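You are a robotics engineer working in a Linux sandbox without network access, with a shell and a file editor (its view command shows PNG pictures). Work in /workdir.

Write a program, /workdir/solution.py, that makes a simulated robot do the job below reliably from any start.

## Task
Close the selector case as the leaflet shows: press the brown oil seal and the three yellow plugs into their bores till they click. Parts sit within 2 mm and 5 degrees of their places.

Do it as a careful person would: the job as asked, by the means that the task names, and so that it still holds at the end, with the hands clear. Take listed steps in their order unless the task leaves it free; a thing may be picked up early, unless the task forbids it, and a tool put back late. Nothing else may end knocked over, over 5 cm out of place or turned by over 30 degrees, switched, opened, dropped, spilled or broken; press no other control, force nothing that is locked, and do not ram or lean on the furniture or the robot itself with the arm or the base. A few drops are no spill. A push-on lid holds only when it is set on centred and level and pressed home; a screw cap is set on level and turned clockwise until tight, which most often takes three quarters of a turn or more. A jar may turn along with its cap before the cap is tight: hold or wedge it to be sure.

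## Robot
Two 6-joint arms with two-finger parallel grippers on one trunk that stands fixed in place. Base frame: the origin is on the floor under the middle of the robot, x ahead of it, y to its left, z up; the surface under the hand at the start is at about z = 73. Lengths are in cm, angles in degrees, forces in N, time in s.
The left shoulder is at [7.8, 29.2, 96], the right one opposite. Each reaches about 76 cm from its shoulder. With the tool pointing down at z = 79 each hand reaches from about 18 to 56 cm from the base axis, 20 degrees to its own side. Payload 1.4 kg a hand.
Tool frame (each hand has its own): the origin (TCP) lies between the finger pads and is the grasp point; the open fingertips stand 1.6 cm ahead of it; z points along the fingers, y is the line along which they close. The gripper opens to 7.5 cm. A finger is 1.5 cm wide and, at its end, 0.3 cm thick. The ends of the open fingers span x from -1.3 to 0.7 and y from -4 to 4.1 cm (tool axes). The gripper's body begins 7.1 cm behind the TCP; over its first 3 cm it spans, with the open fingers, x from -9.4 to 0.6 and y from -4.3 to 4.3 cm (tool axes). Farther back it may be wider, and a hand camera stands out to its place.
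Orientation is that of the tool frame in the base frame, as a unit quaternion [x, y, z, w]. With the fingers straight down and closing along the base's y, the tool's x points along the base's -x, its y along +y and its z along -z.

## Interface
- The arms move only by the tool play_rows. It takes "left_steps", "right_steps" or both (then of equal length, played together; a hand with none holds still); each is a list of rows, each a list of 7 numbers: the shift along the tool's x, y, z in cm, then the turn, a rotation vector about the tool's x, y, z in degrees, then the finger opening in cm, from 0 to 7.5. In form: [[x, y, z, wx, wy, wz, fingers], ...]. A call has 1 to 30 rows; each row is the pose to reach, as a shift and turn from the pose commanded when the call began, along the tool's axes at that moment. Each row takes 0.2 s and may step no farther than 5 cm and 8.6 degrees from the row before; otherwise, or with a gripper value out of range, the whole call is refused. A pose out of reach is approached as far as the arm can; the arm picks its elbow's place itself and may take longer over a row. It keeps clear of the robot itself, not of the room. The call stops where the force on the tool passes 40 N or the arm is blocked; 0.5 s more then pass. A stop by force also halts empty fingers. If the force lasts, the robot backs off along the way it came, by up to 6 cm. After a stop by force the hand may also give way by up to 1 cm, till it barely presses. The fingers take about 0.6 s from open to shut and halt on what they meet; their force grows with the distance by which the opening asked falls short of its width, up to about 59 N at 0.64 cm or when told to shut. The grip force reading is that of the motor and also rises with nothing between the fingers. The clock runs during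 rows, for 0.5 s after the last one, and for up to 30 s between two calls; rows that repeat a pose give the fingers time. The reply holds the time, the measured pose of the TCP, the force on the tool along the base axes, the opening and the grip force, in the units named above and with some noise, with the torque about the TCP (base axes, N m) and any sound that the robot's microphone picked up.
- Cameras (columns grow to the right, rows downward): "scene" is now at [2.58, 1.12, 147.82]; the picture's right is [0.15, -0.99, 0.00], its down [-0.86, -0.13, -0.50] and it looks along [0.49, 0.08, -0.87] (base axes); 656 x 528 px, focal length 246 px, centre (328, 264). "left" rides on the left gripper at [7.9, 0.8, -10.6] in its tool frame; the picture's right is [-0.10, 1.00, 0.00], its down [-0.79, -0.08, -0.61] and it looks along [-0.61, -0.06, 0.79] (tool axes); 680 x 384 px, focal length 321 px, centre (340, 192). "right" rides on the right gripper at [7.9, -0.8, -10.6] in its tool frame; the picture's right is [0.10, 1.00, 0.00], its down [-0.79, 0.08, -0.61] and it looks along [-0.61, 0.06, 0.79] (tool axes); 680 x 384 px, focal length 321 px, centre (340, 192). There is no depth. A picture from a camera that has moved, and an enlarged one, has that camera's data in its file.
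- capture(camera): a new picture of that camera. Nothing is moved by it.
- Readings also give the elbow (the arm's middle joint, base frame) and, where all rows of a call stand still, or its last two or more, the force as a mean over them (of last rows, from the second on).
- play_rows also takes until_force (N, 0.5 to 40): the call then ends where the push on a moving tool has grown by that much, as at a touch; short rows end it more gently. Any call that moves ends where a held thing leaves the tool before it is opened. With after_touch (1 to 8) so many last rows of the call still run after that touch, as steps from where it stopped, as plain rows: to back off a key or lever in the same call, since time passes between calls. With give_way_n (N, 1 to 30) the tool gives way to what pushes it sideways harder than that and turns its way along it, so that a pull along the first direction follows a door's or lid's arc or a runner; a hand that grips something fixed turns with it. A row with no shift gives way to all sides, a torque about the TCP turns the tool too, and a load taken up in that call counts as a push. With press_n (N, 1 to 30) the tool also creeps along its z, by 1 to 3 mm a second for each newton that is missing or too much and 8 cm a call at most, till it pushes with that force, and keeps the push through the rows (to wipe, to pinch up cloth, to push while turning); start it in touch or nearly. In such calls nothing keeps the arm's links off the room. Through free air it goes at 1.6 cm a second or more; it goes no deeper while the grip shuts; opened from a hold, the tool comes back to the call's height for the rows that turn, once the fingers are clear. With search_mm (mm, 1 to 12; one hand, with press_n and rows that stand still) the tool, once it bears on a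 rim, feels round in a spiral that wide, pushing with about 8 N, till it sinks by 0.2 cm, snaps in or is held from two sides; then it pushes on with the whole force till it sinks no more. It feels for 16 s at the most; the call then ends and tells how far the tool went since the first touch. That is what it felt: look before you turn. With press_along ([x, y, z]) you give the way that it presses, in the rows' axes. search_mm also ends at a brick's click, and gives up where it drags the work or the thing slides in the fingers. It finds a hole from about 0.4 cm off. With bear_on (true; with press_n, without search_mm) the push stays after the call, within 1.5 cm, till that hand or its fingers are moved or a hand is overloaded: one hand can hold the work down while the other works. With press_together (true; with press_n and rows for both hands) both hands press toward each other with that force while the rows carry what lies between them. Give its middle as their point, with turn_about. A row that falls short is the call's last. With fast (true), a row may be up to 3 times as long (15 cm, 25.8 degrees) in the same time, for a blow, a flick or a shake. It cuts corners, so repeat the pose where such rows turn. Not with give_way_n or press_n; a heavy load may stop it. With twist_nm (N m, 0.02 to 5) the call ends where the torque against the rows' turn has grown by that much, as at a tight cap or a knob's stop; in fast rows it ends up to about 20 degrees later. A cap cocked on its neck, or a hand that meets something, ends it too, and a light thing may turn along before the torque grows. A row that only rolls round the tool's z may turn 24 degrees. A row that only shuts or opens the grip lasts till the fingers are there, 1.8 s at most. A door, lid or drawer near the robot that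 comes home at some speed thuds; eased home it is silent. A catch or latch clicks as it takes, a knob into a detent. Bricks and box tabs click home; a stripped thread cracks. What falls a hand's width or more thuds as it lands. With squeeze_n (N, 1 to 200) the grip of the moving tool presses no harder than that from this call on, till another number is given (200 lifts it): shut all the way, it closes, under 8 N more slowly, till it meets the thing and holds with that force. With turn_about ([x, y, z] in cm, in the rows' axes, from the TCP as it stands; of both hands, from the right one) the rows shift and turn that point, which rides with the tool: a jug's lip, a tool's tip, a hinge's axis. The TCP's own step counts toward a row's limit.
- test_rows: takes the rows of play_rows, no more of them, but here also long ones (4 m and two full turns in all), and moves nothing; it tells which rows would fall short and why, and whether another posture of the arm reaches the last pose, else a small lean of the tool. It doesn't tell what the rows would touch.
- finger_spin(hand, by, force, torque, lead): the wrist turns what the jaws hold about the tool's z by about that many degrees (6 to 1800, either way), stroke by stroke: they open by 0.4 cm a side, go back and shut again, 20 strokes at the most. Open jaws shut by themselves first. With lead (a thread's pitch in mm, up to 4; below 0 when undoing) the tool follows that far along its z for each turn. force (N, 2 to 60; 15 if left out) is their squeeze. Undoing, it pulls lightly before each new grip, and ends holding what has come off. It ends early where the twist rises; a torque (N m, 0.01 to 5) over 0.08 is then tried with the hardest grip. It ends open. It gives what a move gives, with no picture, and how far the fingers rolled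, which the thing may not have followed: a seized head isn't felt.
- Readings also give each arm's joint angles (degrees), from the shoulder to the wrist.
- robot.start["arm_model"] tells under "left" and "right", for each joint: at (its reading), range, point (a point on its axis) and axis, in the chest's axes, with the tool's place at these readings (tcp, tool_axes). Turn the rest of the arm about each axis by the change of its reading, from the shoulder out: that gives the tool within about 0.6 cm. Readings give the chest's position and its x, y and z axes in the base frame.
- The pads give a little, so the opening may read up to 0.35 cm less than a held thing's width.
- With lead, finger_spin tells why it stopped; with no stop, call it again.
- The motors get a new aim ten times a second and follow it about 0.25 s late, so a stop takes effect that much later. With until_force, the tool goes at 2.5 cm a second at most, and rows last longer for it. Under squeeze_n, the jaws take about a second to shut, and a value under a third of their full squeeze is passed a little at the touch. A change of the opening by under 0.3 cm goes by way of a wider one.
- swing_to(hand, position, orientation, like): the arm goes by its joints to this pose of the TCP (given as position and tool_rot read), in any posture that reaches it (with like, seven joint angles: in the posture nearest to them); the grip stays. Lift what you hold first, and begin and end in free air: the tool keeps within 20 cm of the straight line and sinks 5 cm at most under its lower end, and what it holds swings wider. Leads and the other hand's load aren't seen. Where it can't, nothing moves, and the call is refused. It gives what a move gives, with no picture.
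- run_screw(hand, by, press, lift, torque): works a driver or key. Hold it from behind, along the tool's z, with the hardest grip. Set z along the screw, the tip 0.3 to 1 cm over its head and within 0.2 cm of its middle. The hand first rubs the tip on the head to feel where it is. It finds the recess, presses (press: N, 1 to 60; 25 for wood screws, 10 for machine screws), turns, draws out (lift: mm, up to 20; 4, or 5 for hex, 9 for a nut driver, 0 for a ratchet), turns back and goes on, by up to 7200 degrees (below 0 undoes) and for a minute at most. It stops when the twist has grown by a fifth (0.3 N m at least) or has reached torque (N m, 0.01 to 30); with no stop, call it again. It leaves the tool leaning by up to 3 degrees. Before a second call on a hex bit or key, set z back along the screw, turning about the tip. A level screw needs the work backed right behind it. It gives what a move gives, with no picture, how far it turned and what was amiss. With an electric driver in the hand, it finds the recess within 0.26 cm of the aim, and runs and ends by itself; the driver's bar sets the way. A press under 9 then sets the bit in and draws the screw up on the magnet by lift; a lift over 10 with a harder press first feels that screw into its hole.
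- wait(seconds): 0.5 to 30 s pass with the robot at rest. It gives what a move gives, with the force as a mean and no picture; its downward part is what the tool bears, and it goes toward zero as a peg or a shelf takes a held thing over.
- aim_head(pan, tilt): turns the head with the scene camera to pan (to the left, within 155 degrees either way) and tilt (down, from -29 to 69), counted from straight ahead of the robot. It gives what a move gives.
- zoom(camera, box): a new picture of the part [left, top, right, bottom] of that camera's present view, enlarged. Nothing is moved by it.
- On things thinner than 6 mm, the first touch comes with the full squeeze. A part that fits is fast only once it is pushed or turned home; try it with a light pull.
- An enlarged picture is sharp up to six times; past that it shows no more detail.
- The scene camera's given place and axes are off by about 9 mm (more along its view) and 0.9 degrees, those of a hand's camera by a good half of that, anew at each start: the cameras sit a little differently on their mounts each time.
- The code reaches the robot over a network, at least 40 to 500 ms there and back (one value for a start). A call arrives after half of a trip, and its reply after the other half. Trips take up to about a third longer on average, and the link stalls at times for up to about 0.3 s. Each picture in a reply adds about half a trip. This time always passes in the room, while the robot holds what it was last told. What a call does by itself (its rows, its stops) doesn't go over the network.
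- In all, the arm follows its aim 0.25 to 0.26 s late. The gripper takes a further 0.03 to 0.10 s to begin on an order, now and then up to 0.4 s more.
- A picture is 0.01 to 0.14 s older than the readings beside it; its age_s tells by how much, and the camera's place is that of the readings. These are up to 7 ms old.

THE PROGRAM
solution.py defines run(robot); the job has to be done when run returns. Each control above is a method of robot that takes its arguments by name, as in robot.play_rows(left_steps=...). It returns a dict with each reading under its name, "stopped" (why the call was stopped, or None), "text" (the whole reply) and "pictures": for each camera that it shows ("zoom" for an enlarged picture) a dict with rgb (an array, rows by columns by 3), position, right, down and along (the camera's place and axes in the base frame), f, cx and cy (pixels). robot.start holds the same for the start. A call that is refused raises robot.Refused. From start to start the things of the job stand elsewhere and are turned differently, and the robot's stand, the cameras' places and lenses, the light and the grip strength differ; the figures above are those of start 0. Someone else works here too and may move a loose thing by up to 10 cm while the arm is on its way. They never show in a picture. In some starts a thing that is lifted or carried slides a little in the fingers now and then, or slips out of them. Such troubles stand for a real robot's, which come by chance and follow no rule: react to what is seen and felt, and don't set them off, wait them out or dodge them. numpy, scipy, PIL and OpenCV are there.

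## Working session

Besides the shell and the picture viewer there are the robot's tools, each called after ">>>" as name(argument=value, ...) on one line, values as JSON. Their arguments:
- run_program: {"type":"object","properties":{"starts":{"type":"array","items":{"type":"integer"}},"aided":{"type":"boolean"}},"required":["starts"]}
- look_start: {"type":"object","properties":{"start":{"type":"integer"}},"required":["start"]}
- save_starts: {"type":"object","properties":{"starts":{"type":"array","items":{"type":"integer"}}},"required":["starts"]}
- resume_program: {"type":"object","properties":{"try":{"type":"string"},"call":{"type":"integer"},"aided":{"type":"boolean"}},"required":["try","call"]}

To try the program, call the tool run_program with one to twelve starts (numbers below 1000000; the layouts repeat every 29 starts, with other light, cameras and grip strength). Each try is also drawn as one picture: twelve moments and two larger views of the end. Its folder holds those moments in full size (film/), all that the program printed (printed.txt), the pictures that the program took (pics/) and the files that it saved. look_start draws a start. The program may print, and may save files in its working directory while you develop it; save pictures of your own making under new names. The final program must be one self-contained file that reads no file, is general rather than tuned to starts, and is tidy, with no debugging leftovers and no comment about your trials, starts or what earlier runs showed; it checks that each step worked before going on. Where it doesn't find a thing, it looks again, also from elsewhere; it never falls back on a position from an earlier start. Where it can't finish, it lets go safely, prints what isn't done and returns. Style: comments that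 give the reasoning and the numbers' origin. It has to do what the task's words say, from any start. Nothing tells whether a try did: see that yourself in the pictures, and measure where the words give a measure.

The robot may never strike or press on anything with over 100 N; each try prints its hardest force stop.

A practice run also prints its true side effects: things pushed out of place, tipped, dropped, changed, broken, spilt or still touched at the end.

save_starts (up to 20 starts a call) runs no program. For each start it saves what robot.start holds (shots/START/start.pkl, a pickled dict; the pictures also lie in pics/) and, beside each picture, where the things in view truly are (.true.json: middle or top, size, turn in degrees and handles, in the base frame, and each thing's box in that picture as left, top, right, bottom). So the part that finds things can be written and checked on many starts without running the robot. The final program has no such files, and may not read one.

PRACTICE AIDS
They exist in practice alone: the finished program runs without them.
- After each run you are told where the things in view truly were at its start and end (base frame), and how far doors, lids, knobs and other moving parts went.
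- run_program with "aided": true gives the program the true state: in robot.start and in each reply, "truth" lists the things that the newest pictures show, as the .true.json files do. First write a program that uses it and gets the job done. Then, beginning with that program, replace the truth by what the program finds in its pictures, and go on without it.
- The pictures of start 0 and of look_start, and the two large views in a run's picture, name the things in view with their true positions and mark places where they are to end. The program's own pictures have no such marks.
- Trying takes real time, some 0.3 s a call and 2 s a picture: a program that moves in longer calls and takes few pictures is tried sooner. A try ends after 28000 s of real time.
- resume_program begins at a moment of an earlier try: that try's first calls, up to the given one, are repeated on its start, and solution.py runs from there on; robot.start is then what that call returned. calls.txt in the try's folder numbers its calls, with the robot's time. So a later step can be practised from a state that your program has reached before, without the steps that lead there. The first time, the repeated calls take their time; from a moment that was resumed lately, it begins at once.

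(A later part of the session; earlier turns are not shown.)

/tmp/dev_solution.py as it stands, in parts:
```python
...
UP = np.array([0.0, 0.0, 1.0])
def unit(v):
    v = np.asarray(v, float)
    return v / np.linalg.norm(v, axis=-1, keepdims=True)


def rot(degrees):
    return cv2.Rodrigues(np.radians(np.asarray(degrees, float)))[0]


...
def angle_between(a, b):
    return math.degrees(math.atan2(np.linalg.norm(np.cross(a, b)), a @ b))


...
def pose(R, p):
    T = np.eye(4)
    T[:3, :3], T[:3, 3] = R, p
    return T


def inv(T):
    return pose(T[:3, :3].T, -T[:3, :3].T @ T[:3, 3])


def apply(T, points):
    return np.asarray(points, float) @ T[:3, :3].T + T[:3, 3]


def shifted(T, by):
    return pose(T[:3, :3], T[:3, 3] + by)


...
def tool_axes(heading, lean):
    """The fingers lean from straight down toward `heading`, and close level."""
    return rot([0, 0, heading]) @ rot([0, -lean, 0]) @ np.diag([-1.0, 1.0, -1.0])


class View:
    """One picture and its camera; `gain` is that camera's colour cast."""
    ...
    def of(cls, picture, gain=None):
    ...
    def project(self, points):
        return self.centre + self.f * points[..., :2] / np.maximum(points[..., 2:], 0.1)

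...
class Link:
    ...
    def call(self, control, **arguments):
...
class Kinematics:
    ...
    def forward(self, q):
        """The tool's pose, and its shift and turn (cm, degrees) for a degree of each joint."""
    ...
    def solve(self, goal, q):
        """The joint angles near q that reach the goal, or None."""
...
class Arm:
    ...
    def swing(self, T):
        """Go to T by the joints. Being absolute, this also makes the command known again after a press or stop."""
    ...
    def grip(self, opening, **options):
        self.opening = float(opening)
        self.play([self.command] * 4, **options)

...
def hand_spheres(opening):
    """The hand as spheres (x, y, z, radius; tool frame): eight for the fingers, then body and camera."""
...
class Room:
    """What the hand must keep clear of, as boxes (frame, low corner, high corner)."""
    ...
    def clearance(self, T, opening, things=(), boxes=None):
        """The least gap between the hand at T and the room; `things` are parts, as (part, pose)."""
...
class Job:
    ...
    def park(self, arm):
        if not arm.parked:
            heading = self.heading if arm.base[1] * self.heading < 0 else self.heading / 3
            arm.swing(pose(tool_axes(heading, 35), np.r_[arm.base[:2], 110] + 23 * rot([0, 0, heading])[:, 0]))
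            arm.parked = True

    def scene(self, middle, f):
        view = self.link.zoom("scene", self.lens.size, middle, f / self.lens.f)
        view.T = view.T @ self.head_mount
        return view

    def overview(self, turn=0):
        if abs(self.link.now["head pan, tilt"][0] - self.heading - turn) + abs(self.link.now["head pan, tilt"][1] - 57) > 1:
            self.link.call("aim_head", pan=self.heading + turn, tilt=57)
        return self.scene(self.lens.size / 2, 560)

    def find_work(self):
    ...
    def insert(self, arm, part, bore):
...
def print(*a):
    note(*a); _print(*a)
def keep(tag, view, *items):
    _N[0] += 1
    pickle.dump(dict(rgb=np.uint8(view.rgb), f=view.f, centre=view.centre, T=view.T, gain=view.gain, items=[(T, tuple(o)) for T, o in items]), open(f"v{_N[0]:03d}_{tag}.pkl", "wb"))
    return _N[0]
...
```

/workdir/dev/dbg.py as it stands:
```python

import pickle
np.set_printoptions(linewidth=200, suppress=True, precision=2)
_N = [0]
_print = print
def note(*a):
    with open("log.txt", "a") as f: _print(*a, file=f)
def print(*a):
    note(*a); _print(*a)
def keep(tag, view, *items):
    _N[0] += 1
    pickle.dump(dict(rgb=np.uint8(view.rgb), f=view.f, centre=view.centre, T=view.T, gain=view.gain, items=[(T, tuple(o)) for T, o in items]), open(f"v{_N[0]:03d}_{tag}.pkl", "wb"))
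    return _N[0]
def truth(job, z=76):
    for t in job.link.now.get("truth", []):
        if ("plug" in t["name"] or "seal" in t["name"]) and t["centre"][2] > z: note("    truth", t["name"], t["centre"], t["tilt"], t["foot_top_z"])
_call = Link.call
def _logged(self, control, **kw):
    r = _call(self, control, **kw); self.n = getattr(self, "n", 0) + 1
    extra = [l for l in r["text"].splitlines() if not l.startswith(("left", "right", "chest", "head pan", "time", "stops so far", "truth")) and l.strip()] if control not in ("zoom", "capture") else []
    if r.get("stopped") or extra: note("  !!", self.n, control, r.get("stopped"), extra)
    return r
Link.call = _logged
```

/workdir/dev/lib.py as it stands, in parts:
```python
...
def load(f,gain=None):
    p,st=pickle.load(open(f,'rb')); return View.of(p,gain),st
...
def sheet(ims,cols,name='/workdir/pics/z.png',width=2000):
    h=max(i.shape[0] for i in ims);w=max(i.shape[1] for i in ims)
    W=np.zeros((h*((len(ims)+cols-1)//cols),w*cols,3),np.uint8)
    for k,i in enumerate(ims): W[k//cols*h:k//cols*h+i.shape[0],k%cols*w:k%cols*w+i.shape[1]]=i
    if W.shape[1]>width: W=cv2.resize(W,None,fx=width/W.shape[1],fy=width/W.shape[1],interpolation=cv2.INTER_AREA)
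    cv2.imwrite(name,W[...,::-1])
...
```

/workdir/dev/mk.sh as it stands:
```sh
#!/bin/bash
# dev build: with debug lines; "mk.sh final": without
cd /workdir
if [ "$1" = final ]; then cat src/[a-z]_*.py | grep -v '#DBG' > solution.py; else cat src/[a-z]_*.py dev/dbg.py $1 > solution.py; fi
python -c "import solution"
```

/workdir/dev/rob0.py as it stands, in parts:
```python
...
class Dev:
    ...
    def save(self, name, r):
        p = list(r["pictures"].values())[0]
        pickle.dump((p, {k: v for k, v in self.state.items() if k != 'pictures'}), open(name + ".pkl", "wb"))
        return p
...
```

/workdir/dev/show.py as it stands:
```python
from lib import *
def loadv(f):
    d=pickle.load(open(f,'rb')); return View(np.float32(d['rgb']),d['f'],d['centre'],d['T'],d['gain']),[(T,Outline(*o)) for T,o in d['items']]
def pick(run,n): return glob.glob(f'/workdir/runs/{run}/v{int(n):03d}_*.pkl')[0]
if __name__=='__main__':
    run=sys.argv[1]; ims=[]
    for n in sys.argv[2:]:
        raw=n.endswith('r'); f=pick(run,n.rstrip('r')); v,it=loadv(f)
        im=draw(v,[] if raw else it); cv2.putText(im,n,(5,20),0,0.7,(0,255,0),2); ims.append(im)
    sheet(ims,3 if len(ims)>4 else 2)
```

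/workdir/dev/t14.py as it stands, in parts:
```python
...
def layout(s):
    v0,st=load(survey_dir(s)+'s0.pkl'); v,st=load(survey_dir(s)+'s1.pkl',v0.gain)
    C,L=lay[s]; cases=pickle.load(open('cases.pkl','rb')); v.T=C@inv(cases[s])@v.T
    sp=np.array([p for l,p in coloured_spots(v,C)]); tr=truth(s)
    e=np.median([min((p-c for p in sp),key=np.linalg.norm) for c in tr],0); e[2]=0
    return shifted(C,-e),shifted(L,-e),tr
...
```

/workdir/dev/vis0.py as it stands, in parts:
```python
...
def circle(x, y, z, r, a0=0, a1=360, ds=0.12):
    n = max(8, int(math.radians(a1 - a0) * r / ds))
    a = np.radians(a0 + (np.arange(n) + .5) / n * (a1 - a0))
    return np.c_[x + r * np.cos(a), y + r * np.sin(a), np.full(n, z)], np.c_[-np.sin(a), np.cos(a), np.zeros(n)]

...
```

View /workdir/pics/z.png

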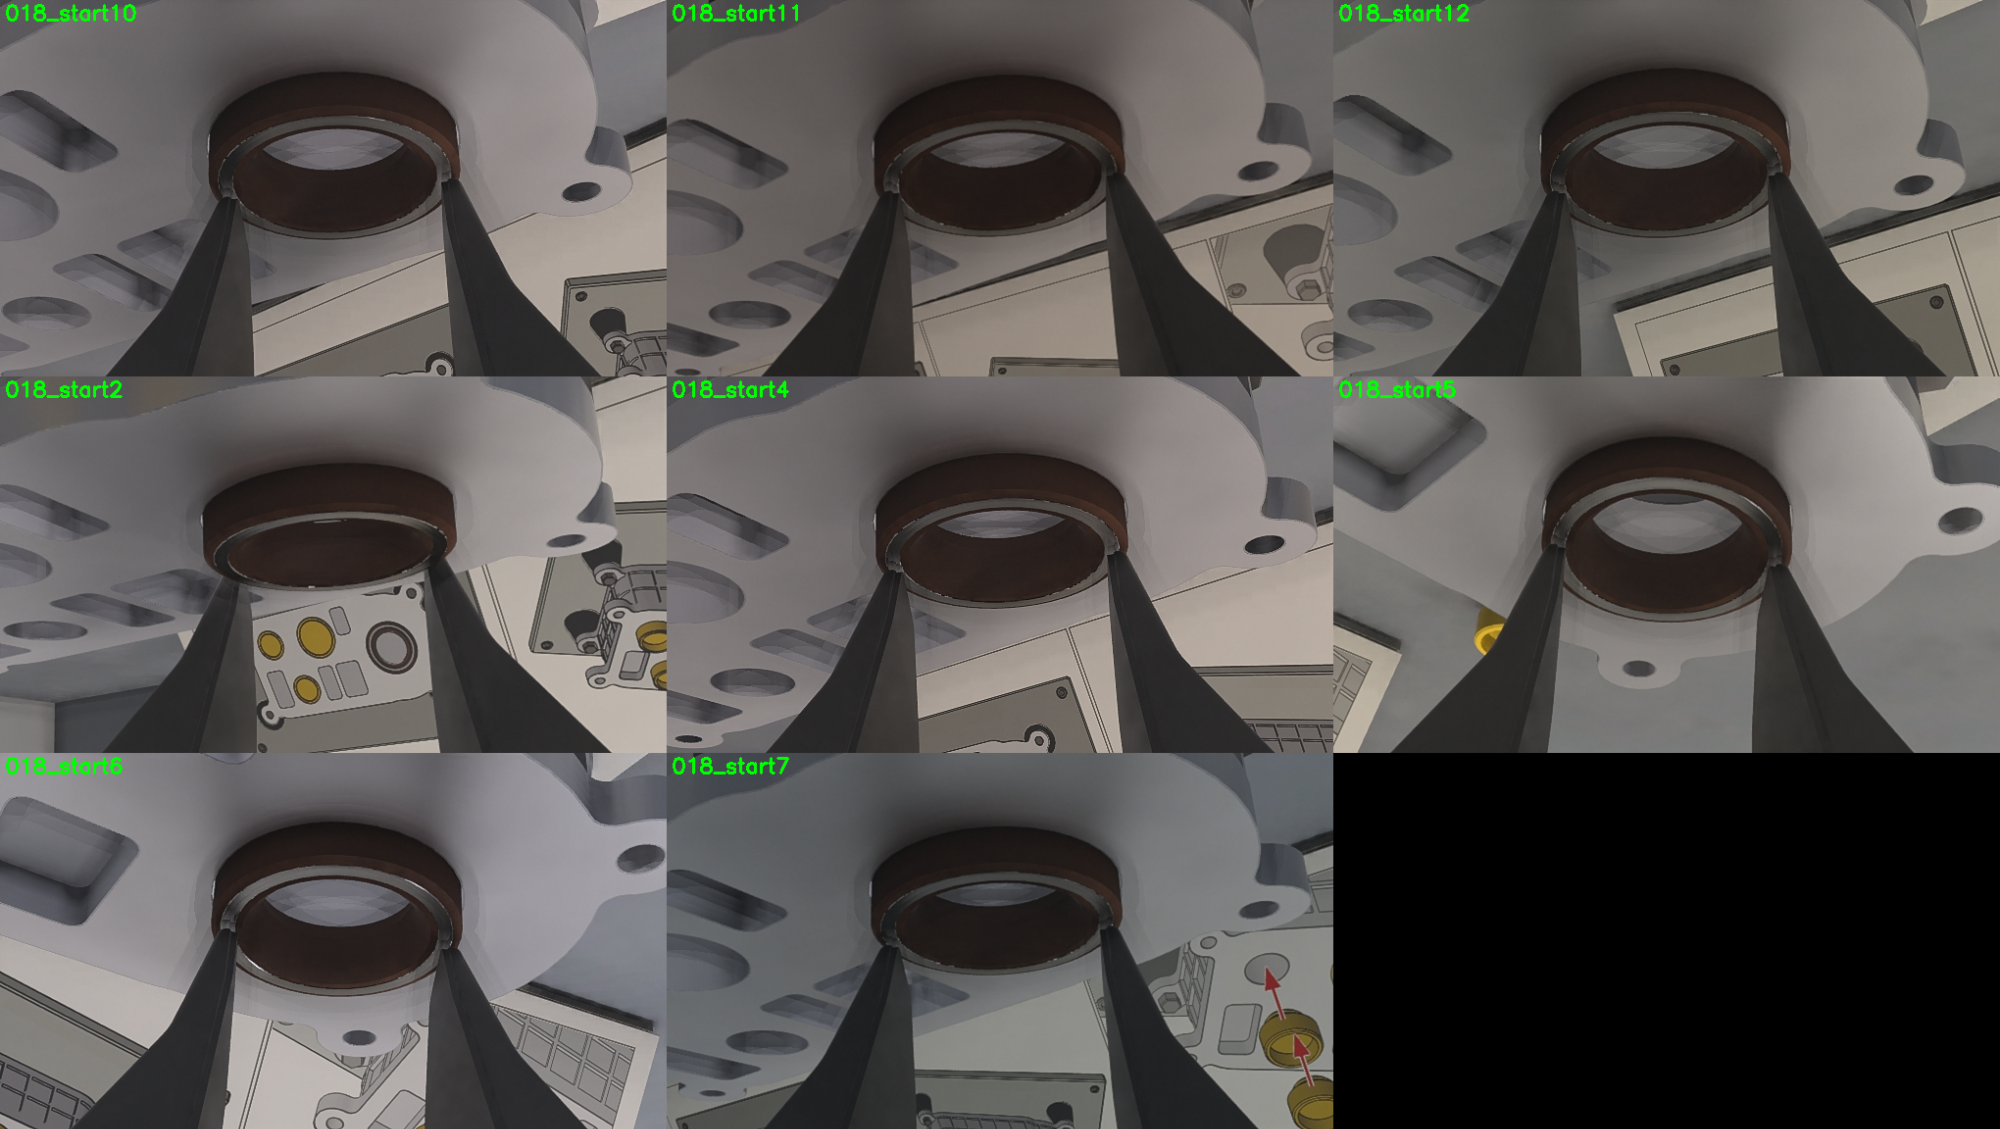

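```bash
cd /workdir/dev; cat > /tmp/c.py <<'E'
import sys; sys.path.insert(0,'/workdir/dev')
from show import *
K=np.array([80,80,80,10,10,10.])
for s,side,F in ((10,'left',[0.8,1.4,17.4]),(11,'left',[.6,.7,17.2]),(12,'left',[.6,.7,18.2]),(2,'left',[-3.3,3,14.2]),(4,'left',[.7,.3,17.2]),(5,'right',[-5.1,-1.7,20.1]),(6,'right',[2.3,-.7,16.5]),(7,'left',[-2.6,3.8,15.8])):
    st=pickle.load(open(f'../shots/{s}/start.pkl','rb')); kin=Kinematics(st,side)
    v,_=loadv(glob.glob(f'/workdir/runs/018_start{s}/v*_rim.pkl')[0])
    T0=kin.forward(np.array(st[side+'_joint angles'])[Kinematics.JOINTS])[0]
    mount=inv(T0)@View.of(st['pictures'][side]).T
    T=v.T@inv(mount); b=math.degrees(math.atan2(*(T[:3,3]-kin.points[0])[1::-1]))
    q=kin.solve(T,np.array([b,45.,70,35,90,0])); T,J=kin.forward(q)
    Jv=J[:3]+np.radians(np.cross(J[3:].T,T[:3,2]*1.6)).T
    Jv=Jv/100*180/np.pi; C=Jv/K@Jv.T
    H=rot([0,0,-b]); f=np.linalg.solve(C,UP); 
    print(s,'lean %.0f'%angle_between(T[:3,2],-UP),'q',q.round(),'F',H@F/F[2],'model stuck F',H@f/f[2],'deflection for 16 N',H@C@UP*1600)
E
python /tmp/c.py
```

```text
10 lean 27 q [26. 51. 68. 34. 90. -1.] F [0.01 0.09 1.  ] model stuck F [-0.54  0.    1.  ] deflection for 16 N [ 6.6  -0.01  8.5 ]
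11 lean 31 q [33. 50. 70. 29. 90.  0.] F [0.01 0.05 1.  ] model stuck F [-0.61 -0.    1.  ] deflection for 16 N [7.27 0.02 9.38]
12 lean 26 q [28. 46. 77. 31. 90.  0.] F [0.01 0.05 1.  ] model stuck F [-0.51  0.    1.  ] deflection for 16 N [ 6.49 -0.01  7.8 ]
2 lean 40 q [25. 50. 77. 13. 90.  0.] F [-0.3  0.1  1. ] model stuck F [-0.83 -0.    1.  ] deflection for 16 N [ 8.78  0.   11.83]
4 lean 32 q [31. 48. 75. 26. 90. -0.] F [0.03 0.04 1.  ] model stuck F [-0.63  0.    1.  ] deflection for 16 N [ 7.42 -0.01  9.39]
5 lean 21 q [ -4.  21. 117.  21.  89.  -1.] F [-0.25 -0.1   1.  ] model stuck F [-0.37 -0.    1.  ] deflection for 16 N [5.2  0.02 4.27]
6 lean 27 q [26. 49. 69. 35. 89. -1.] F [ 0.11 -0.1   1.  ] model stuck F [-0.53 -0.01  1.  ] deflection for 16 N [6.48 0.03 8.42]
7 lean 31 q [30. 45. 82. 22. 90. -1.] F [-0.26  0.13  1.  ] model stuck F [-0.62 -0.    1.  ] deflection for 16 N [7.53 0.01 8.87]
```

```bash
cd /workdir/dev; ./mk.sh; cat lib.py | head -40; python t14.py 1 3 13 15 18 2>&1 | cut -c1-200
```

```text
import pickle,glob,json,time,sys,os
for _f in sorted(glob.glob('/workdir/src/[a-f]_*.py')): exec(compile(open(_f).read(),_f,'exec'))
np.set_printoptions(linewidth=200,suppress=True,precision=2)
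def load(f,gain=None):
    p,st=pickle.load(open(f,'rb')); return View.of(p,gain),st
def draw(view,items,name=None,scale=1):
    im=cv2.resize(np.uint8(np.clip(view.rgb,0,255)),None,fx=scale,fy=scale,interpolation=cv2.INTER_CUBIC)
    for k,(T,o) in enumerate(items):
        for u in (view.project(apply(T,o.points))+.5)*scale-.5:
            if np.all(np.abs(u)<1e4): cv2.circle(im,(int(round(u[0]*16)),int(round(u[1]*16))),10,[(255,0,0),(0,255,255),(0,255,0),(255,0,255),(0,0,255)][k%5],-1,cv2.LINE_AA,4)
    if name: cv2.imwrite(name,im[...,::-1])
    return im
def sheet(ims,cols,name='/workdir/pics/z.png',width=2000):
    h=max(i.shape[0] for i in ims);w=max(i.shape[1] for i in ims)
    W=np.zeros((h*((len(ims)+cols-1)//cols),w*cols,3),np.uint8)
    for k,i in enumerate(ims): W[k//cols*h:k//cols*h+i.shape[0],k%cols*w:k%cols*w+i.shape[1]]=i
    if W.shape[1]>width: W=cv2.resize(W,None,fx=width/W.shape[1],fy=width/W.shape[1],interpolation=cv2.INTER_AREA)
    cv2.imwrite(name,W[...,::-1])
def survey_dir(s): return f'/workdir/runs/00{8 if s<10 else 9}_start{s}/'
1 case [53.65 -3.88] leaf [ 0.22 17.55]
   wide plug [ 3.26 12.96]
        ('right', 64, 0, 4, [(0.4, 20, 40, 22), (0.5, 40, 50, 34), (0.8, 30, 45, 35)])
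3 case [53.64  0.98] leaf [10.06 18.24]
   narrow plug [ 0.78 11.76]
13 case [37.04 38.74] leaf [ 2.93 15.8 ]
   wide plug [-6.53  9.65]
        ('left', 38, 0, 32, [(1.7, 20, 5, 90), (1.7, 20, 10, 98), (1.8, 10, 10, 98)])
15 case [53.74 -3.77] leaf [ 3.49 13.41]
   wide plug [-27.52  16.4 ]
        ('left', 64, 0, 21, [(3.1, 0, 40, 41), (3.1, 10, 40, 39), (3.1, 20, 40, 32)])
18 case [51.16 24.6 ] leaf [-2.43 18.53]
   oil seal [ 9.85 12.87]
        ('left', 61, 0, 6, [(1.3, -40, 45, 52), (1.4, -30, 35, 34), (1.4, -30, 40, 50)])
```

```bash
cd /workdir; python - <<'E'
from PIL import Image
ims=[Image.open(f'shots/{s}/pics/000_scene.png').convert('RGB').crop((178,130,478,370)).resize((750,600),Image.LANCZOS) for s in (1,3)]
W=Image.new('RGB',(1500,600))
for i,im in enumerate(ims): W.paste(im,(750*i,0))
W.save('pics/z.png')
E
```

```text
(no output)
```

View /workdir/pics/z.png

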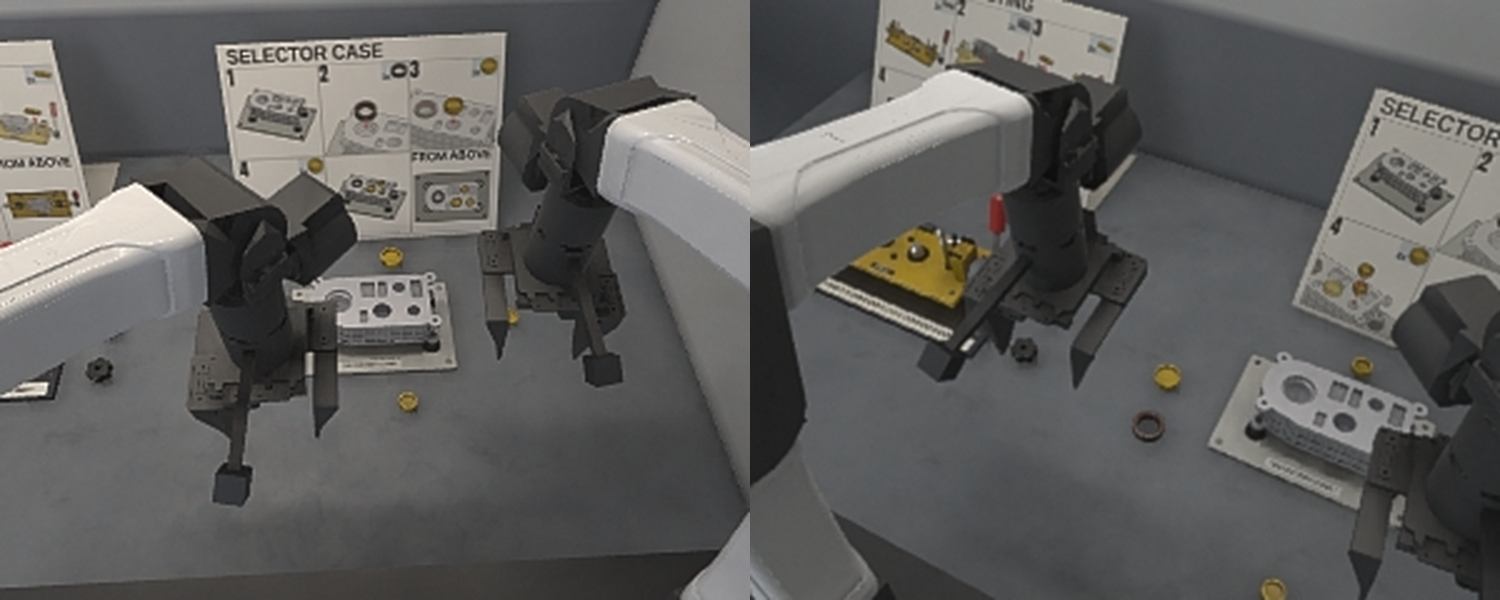

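```bash
cd /workdir/dev; cat > t16.py <<'E'
from t14 import *
def scan(s,pick):
    C,L,tr=layout(s); st=pickle.load(open(f'../shots/{s}/start.pkl','rb')); room=Room(C,L)
    for c,part in tr.items():
        top=np.array([c[0],c[1],73+part.height])
        if apply(inv(C),top)[1]<6: continue
        print(s,part.name,top,apply(inv(C),top))
        for side in ('left','right'):
            K=Kinematics(st,side); d=top[:2]-K.points[0,:2]; r=np.linalg.norm(d); b=math.degrees(math.atan2(d[1],d[0]))
            print(side,'r %.1f b %.0f'%(r,b))
            if r>72: continue
            for tau in pick:
                best=[]
                for dh in range(-180,180,5):
                    for lam in range(-50,71,5):
                        R=rot([0,0,b+dh])@rot([tau,0,0])@tool_axes(0,lam)
                        if R[0,2]*d[0]+R[1,2]*d[1]<0.2*r: continue
                        G=pose(R,top-0.7*UP-R@[0.45 if lam>0 else -0.3,0,1.6])
                        cl=room.clearance(G,2*part.radius+1.2)
                        if cl<0.0: continue
                        q=K.solve(shifted(G,0.5*UP),np.array([b,60.,50,20,90,-np.clip(dh,-100,100)*0]))
                        if q is not None and q[2]>25: best.append((round(float(cl),1),dh,lam,int(q[2]),int(q[5])))
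                print('   tau',tau,len(best),sorted(best,key=lambda x:min(x[0],1.5)+min(x[3],45)/20)[-4:])
for s in map(int,sys.argv[1:]): scan(s,(0,-10,10,-15,15,-20,20,-25,25,-30,30,-40,40))
E
time python t16.py 3 1
```

```text
3 narrow plug [65.4  0.1 74.7] [ 0.78 11.76 -5.8 ]
left r 66.5 b -27
   tau 0 0 []
   tau -10 0 []
   tau 10 0 []
   tau -15 0 []
   tau 15 0 []
   tau -20 0 []
   tau 20 0 []
   tau -25 0 []
   tau 25 0 []
   tau -30 0 []
   tau 30 0 []
   tau -40 0 []
   tau 40 0 []
right r 66.6 b 27
   tau 0 0 []
   tau -10 0 []
   tau 10 0 []
   tau -15 0 []
   tau 15 0 []
   tau -20 0 []
   tau 20 0 []
   tau -25 0 []
   tau 25 0 []
   tau -30 0 []
   tau 30 0 []
   tau -40 0 []
   tau 40 0 []
1 wide plug [66.6 -7.2 74.7] [ 3.26 12.96 -5.8 ]
left r 71.1 b -32
   tau 0 0 []
   tau -10 0 []
   tau 10 0 []
   tau -15 0 []
   tau 15 0 []
   tau -20 0 []
   tau 20 0 []
   tau -25 0 []
   tau 25 0 []
   tau -30 0 []
   tau 30 0 []
   tau -40 0 []
   tau 40 0 []
right r 64.8 b 21
   tau 0 9 [(0.9, 35, 45, 34, -31), (0.4, 20, 45, 50, -16), (0.5, 25, 45, 47, -21), (0.7, 30, 45, 42, -26)]
   tau -10 9 [(0.3, 40, 40, 38, -39), (0.2, 35, 40, 42, -35), (0.1, 25, 40, 46, -26), (0.1, 30, 40, 45, -30)]
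   tau 10 6 [(0.3, 15, 45, 45, -7), (0.4, 25, 50, 47, -15), (1.6, 25, 45, 28, -17), (1.2, 20, 45, 38, -12)]
   tau -15 10 [(0.1, 60, 45, 36, -61), (0.1, 40, 35, 37, -41), (0.1, 55, 40, 37, -56), (0.1, 35, 35, 38, -36)]
   tau 15 6 [(0.3, 25, 50, 39, -13), (0.2, 20, 50, 48, -8), (0.5, 15, 45, 40, -5), (1.2, 20, 45, 29, -10)]
   tau -20 5 [(0.2, 70, 40, 29, -73), (0.0, 65, 35, 34, -67), (0.3, 70, 45, 32, -74), (0.3, 70, 50, 33, -74)]
   tau 20 4 [(0.0, -115, -40, 33, 104), (0.3, 25, 50, 29, -10), (0.2, 20, 50, 42, -5), (0.8, 15, 45, 33, -3)]
   tau -25 7 [(0.2, 80, 35, 31, -84), (0.0, 75, 50, 37, -81), (0.5, 80, 40, 27, -86), (0.1, 75, 45, 39, -80)]
   tau 25 3 [(0.0, -110, -35, 36, 99), (0.2, 20, 50, 35, -2), (0.1, 10, 45, 39, 3)]
   tau -30 0 []
   tau 30 4 [(0.3, -75, 5, 28, 72), (0.0, -100, -25, 35, 89), (0.2, -70, 10, 33, 68), (0.3, 10, 45, 34, 6)]
   tau -40 0 []
   tau 40 5 [(0.1, -65, 0, 39, 62), (0.4, -75, -10, 35, 69), (0.1, -80, -10, 46, 74), (0.6, -70, -5, 36, 65)]
real	3m16.660s
user	3m16.660s
sys	0m0.137s
```

```bash
cd /workdir; cat > dev/x4.py <<'E'

def run(robot):
    job = Job(robot)
    for arm in job.arms:
        job.park(arm)
    job.find_work()
    arm = job.arms[0]
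    arm.grip(4)
    eye = job.lens.T[:3, 3]
    p = np.array([38, 0, 98.0])
    d = unit(p - eye)
    z = unit(np.cross(np.cross(d, [0.5, -1, 0]), d))
    for k, roll in enumerate((0, 90, -90, 180)):
        x = rot(z * roll) @ np.cross(d, z)
        T = pose(np.c_[x, np.cross(z, x), z], p + 9 * z)
        try:
            r = job.link.call("swing_to", hand="left", position=T[:3, 3].tolist(), orientation=Rotation.from_matrix(T[:3, :3]).as_quat().tolist())
        except Trouble as t:
            print(t); continue
        job.link.call("wait", seconds=2)
        v = job.overview()
        v = job.scene(job.lens.project(apply(inv(v.T), p)), 1000)
        n = keep("hand", v)
        pickle.dump((arm.T, arm.mount), open(f"hand{n}.pkl", "wb"))
E
dev/mk.sh dev/x4.py
```

```text
(no output)
```

>>> run_program(starts=[3], aided=true)

```text
start 3: the program ran to its end; ended at 12 s after 11 calls; force stops 0; side effects: none; picture: runs/023_start3/film.png
truly, at the start (base frame, cm): oil seal middle [45.1, 21.3, 73.6], turned 138.0 degrees; wide bore plug middle [52.5, 22.1, 73.8], turned -119.0 degrees; narrow bore plug middle [65.4, 0.1, 73.8], turned -4.0 degrees; narrow bore plug middle [32.5, 0.8, 73.8], turned 5.0 degrees; star knob middle [47.8, 40.7, 74.0], turned -90.0 degrees; star knob middle [55.3, 40.7, 74.0], turned -90.0 degrees; yellow tilting fixture middle [53.1, 61.8, 79.5], turned to -0.0 degrees (shut 0.0, open 40.0)
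truly, at the end (base frame, cm): oil seal middle [45.1, 21.3, 73.6], turned 138.0 degrees; wide bore plug middle [52.5, 22.1, 73.8], turned -119.0 degrees; narrow bore plug middle [65.4, 0.1, 73.8], turned -4.0 degrees; narrow bore plug middle [32.5, 0.8, 73.8], turned 5.0 degrees; star knob middle [47.8, 40.7, 74.0], turned -90.0 degrees
truly, parts that move: yellow tilting fixture turns from 0 (shut) to 40 (open) degrees: -0 at the start, -0 to -0 on the way, -0 at the end
swing_to was refused: it found no way there; nothing moved
swing_to was refused: it found no way there; nothing moved
swing_to was refused: it found no way there; nothing moved
swing_to was refused: it found no way there; nothing moved
```

```bash
cd /workdir; cat > dev/x4.py <<'E'

def run(robot):
    job = Job(robot)
    for arm in job.arms:
        job.park(arm)
    job.find_work()
    arm = job.arms[0]
    arm.grip(4)
    p = np.array([42, -5, 100.0])
    for k, (h, lean, roll) in enumerate(((-70, 80, 0), (-70, 80, 50), (-70, 80, -40), (-70, 80, 110), (-70, 80, -110))):
        T = pose(tool_axes(h, lean) @ rot([0, 0, roll]), p)
        try:
            arm.swing(T)
        except Trouble as t:
            print(t); continue
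        job.link.call("wait", seconds=2)
        v = job.overview()
        v = job.scene(job.lens.project(apply(inv(v.T), apply(T, [0, 0, -9]))), 1000)
        n = keep("hand", v)
        pickle.dump((arm.T, arm.mount), open(f"hand{n}.pkl", "wb"))
E
dev/mk.sh dev/x4.py
```

```text
(no output)
```

>>> run_program(starts=[3], aided=true)

```text
start 3: the program ran to its end; ended at 33 s after 27 calls; force stops 0; side effects: none; picture: runs/024_start3/film.png
truly, at the start (base frame, cm): oil seal middle [45.1, 21.3, 73.6], turned 138.0 degrees; wide bore plug middle [52.5, 22.1, 73.8], turned -119.0 degrees; narrow bore plug middle [65.4, 0.1, 73.8], turned -4.0 degrees; narrow bore plug middle [32.5, 0.8, 73.8], turned 5.0 degrees; star knob middle [47.8, 40.7, 74.0], turned -90.0 degrees; star knob middle [55.3, 40.7, 74.0], turned -90.0 degrees; yellow tilting fixture middle [53.1, 61.8, 79.5], turned to -0.0 degrees (shut 0.0, open 40.0)
truly, at the end (base frame, cm): oil seal middle [45.1, 21.3, 73.6], turned 138.0 degrees; wide bore plug middle [52.5, 22.1, 73.8], turned -119.0 degrees; narrow bore plug middle [65.4, 0.1, 73.8], turned -4.0 degrees; narrow bore plug middle [32.5, 0.8, 73.8], turned 5.0 degrees
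truly, parts that move: yellow tilting fixture turns from 0 (shut) to 40 (open) degrees: -0 at the start, -0 to -0 on the way, -0 at the end
a pose is out of reach
```

```bash
cd /workdir/dev; cat > /tmp/h.py <<'E'
import sys; sys.path.insert(0,'/workdir/dev')
from show import *
ims=[]
for n in range(1,6):
    try: v,_=loadv(pick('024_start3',n))
    except IndexError: continue
    T,m=pickle.load(open(f'/workdir/runs/024_start3/hand{n}.pkl','rb'))
    im=np.uint8(np.clip(255*(v.rgb/255)**0.6,0,255)).copy()
    for x,y,z,r in hand_spheres(4):
        P=apply(inv(v.T)@T,[x,y,z]); u=v.project(P); cv2.circle(im,tuple(int(a) for a in u),int(r*v.f/P[2]),(255,0,0),1,cv2.LINE_AA)
    print(n,apply(inv(T),v.T[:3,3]))
    ims.append(im)
sheet(ims,3)
E
python /tmp/h.py
```

```text
1 [-43.13 -35.02 -30.29]
2 [-55.75   9.64 -30.87]
3 [-13.23 -54.27 -29.77]
4 [ 46.51 -30.12 -30.16]
```

View /workdir/pics/z.png

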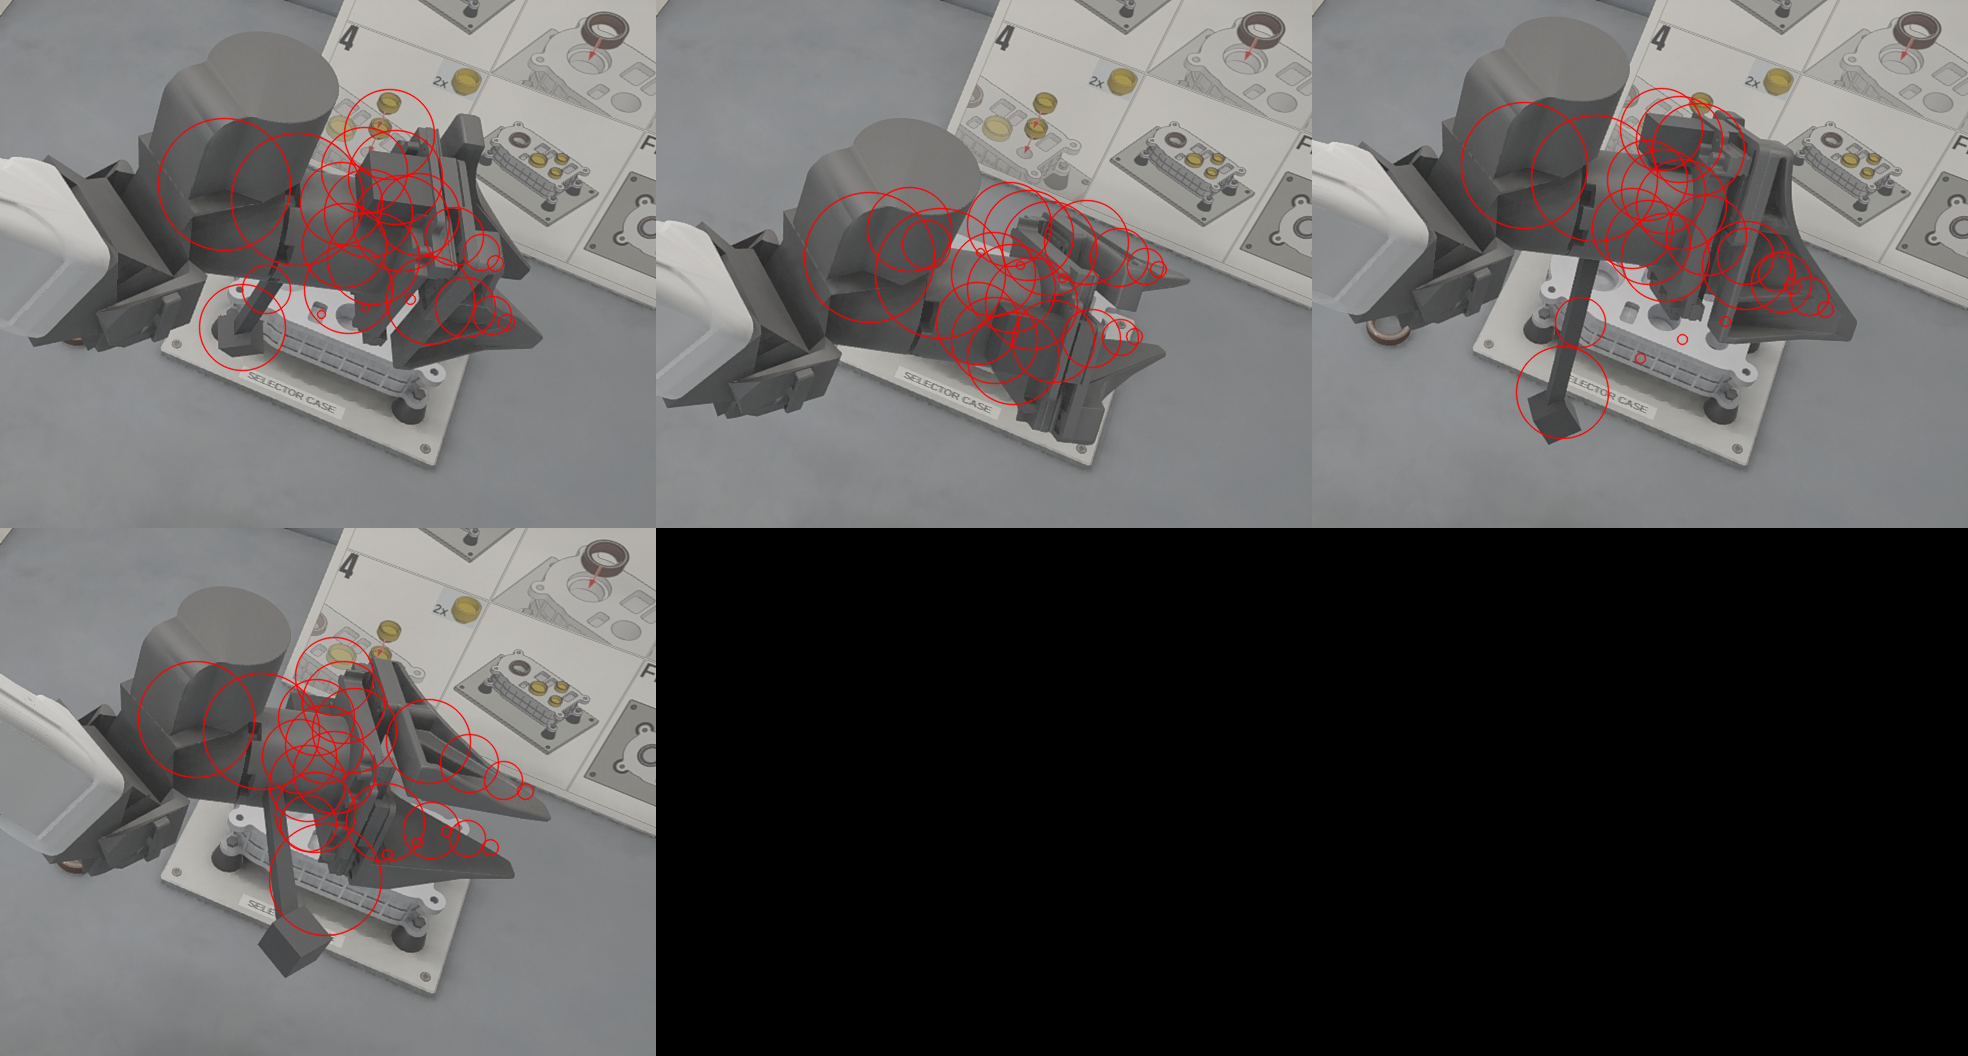

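```bash
cd /workdir/dev; cat > t16.py <<'E'
from t14 import *
import lib
def mk(side):
    sy=0.85 if side=='left' else -0.85
    def hs(opening):
        finger = [(0.1, 0.1, 1.2, 0.5), (-0.5, 0.2, 0, 1.1), (-1.1, 0.5, -2, 1.7), (-0.8, 1.0, -4.8, 1.6)]
        S = [(x, s * (opening / 2 + y), z, r) for x, y, z, r in finger for s in (-1, 1)]
        S += [(x, s*(opening/2+1), -5.3, 1.5) for x in (-3.5,-6.5) for s in (-1,1)]
        S += [(x, y, -8.4, 1.7) for x in (-7.7, -4.4, -1.1) for y in (-2.7, 0, 2.7)]
        S += [(-4.4, 0, -11, 3.2), (-4.4, 0, -16, 3.5)]+[(x,sy*x/9,-12,0.8) for x in (0,2,4,6)]+[(8.8, sy, -11.8, 1.8)]
        return np.array(S + [(7.9 * k, 0, -10.6 * k, 0.1) for k in (0.3, 0.5, 0.7)])
    return hs
def scan(s,pick):
    C,L,tr=layout(s); st=pickle.load(open(f'../shots/{s}/start.pkl','rb')); room=Room(C,L)
    for c,part in tr.items():
        top=np.array([c[0],c[1],73+part.height])
        if apply(inv(C),top)[1]<6: continue
        print(s,part.name,top,apply(inv(C),top))
        for side in ('left','right'):
            lib.hand_spheres=mk(side)
            K=Kinematics(st,side); d=top[:2]-K.points[0,:2]; r=np.linalg.norm(d); b=math.degrees(math.atan2(d[1],d[0]))
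            print(side,'r %.1f b %.0f'%(r,b))
            if r>70: continue
            for tau in pick:
                best=[]
                for dh in range(-60,61,5):
                    for lam in range(20,66,3):
                        R=rot([0,0,b+dh])@rot([tau,0,0])@tool_axes(0,lam)
                        G=pose(R,top-0.6*UP-R@[0.45 if lam>0 else -0.3,0,1.6])
                        cl=room.clearance(G,2*part.radius+1.2)
                        if cl<-0.5: continue
                        q=K.solve(G,np.array([b,60.,50,20,90,0]))
                        if q is not None and q[2]>20: best.append((round(float(cl),1),dh,lam,int(q[2]),int(q[5])))
                print('   tau',tau,len(best),sorted(best,key=lambda x:min(x[0],1.5)+min(x[3],45)/20)[-4:])
if __name__=='__main__':
  for s in map(int,sys.argv[1:]): scan(s,(0,-10,10,-20,20,-30,30))
E
time python t16.py 3 1
```

```text
3 narrow plug [65.4  0.1 74.7] [ 0.78 11.76 -5.8 ]
left r 66.5 b -27
   tau 0 9 [(0.2, -35, 50, 31, -29), (-0.5, -30, 53, 48, -23), (-0.1, -30, 50, 40, -24), (-0.1, -35, 53, 41, -28)]
   tau -10 4 [(-0.4, -30, 53, 28, -18), (0.1, -25, 50, 28, -15), (-0.5, -25, 53, 40, -13), (-0.5, -20, 53, 48, -9)]
   tau 10 13 [(-0.4, -30, 44, 41, -30), (-0.5, -25, 44, 43, -25), (-0.1, -50, 53, 36, -47), (-0.1, -50, 56, 41, -46)]
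   tau -20 1 [(-0.5, -15, 50, 35, 0)]
   tau 20 13 [(-0.3, -60, 47, 38, -62), (-0.2, -60, 50, 40, -61), (-0.1, -60, 53, 42, -61), (-0.0, -60, 56, 44, -61)]
   tau -30 0 []
   tau 30 0 []
right r 66.6 b 27
   tau 0 15 [(0.0, 30, 50, 39, -24), (0.2, 25, 47, 36, -20), (-0.2, 25, 50, 45, -20), (0.1, 20, 47, 41, -16)]
   tau -10 17 [(-0.4, 25, 44, 42, -25), (-0.5, 45, 53, 44, -42), (-0.4, 20, 44, 44, -21), (-0.0, 50, 56, 40, -46)]
   tau 10 13 [(0.8, 25, 50, 26, -15), (0.3, 20, 50, 38, -10), (0.0, 20, 53, 47, -9), (0.3, 25, 53, 39, -13)]
   tau -20 14 [(-0.5, 55, 56, 52, -55), (-0.1, 60, 50, 39, -61), (0.0, 60, 53, 41, -61), (0.1, 60, 56, 43, -61)]
   tau 20 5 [(-0.1, 15, 50, 34, 0), (-0.5, 20, 56, 44, -1), (-0.4, 15, 53, 45, 1), (0.3, 20, 53, 34, -3)]
   tau -30 0 []
   tau 30 0 []
1 wide plug [66.6 -7.2 74.7] [ 3.26 12.96 -5.8 ]
left r 71.1 b -32
right r 64.8 b 21
   tau 0 42 [(1.0, 30, 47, 47, -25), (1.4, 30, 44, 38, -26), (1.3, 35, 47, 40, -30), (1.2, 25, 44, 44, -21)]
   tau -10 54 [(0.8, 45, 44, 43, -44), (0.7, 50, 50, 47, -48), (1.1, 55, 50, 37, -54), (0.9, 50, 47, 42, -49)]
   tau 10 29 [(1.1, 20, 50, 53, -10), (1.8, 25, 47, 37, -16), (1.3, 20, 47, 45, -11), (1.3, 25, 50, 47, -15)]
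   tau -20 55 [(0.4, 60, 47, 52, -62), (0.4, 60, 50, 53, -62), (0.5, 60, 38, 44, -62), (0.5, 60, 53, 55, -61)]
   tau 20 22 [(0.8, 15, 47, 41, -2), (0.7, 15, 50, 50, 0), (1.7, 20, 47, 29, -7), (1.1, 20, 50, 42, -5)]
   tau -30 0 []
   tau 30 19 [(0.1, 15, 53, 50, 7), (0.3, 10, 47, 42, 7), (1.2, 15, 47, 27, 2), (0.8, 15, 50, 41, 5)]
real	1m23.960s
user	1m23.905s
sys	0m0.193s
```

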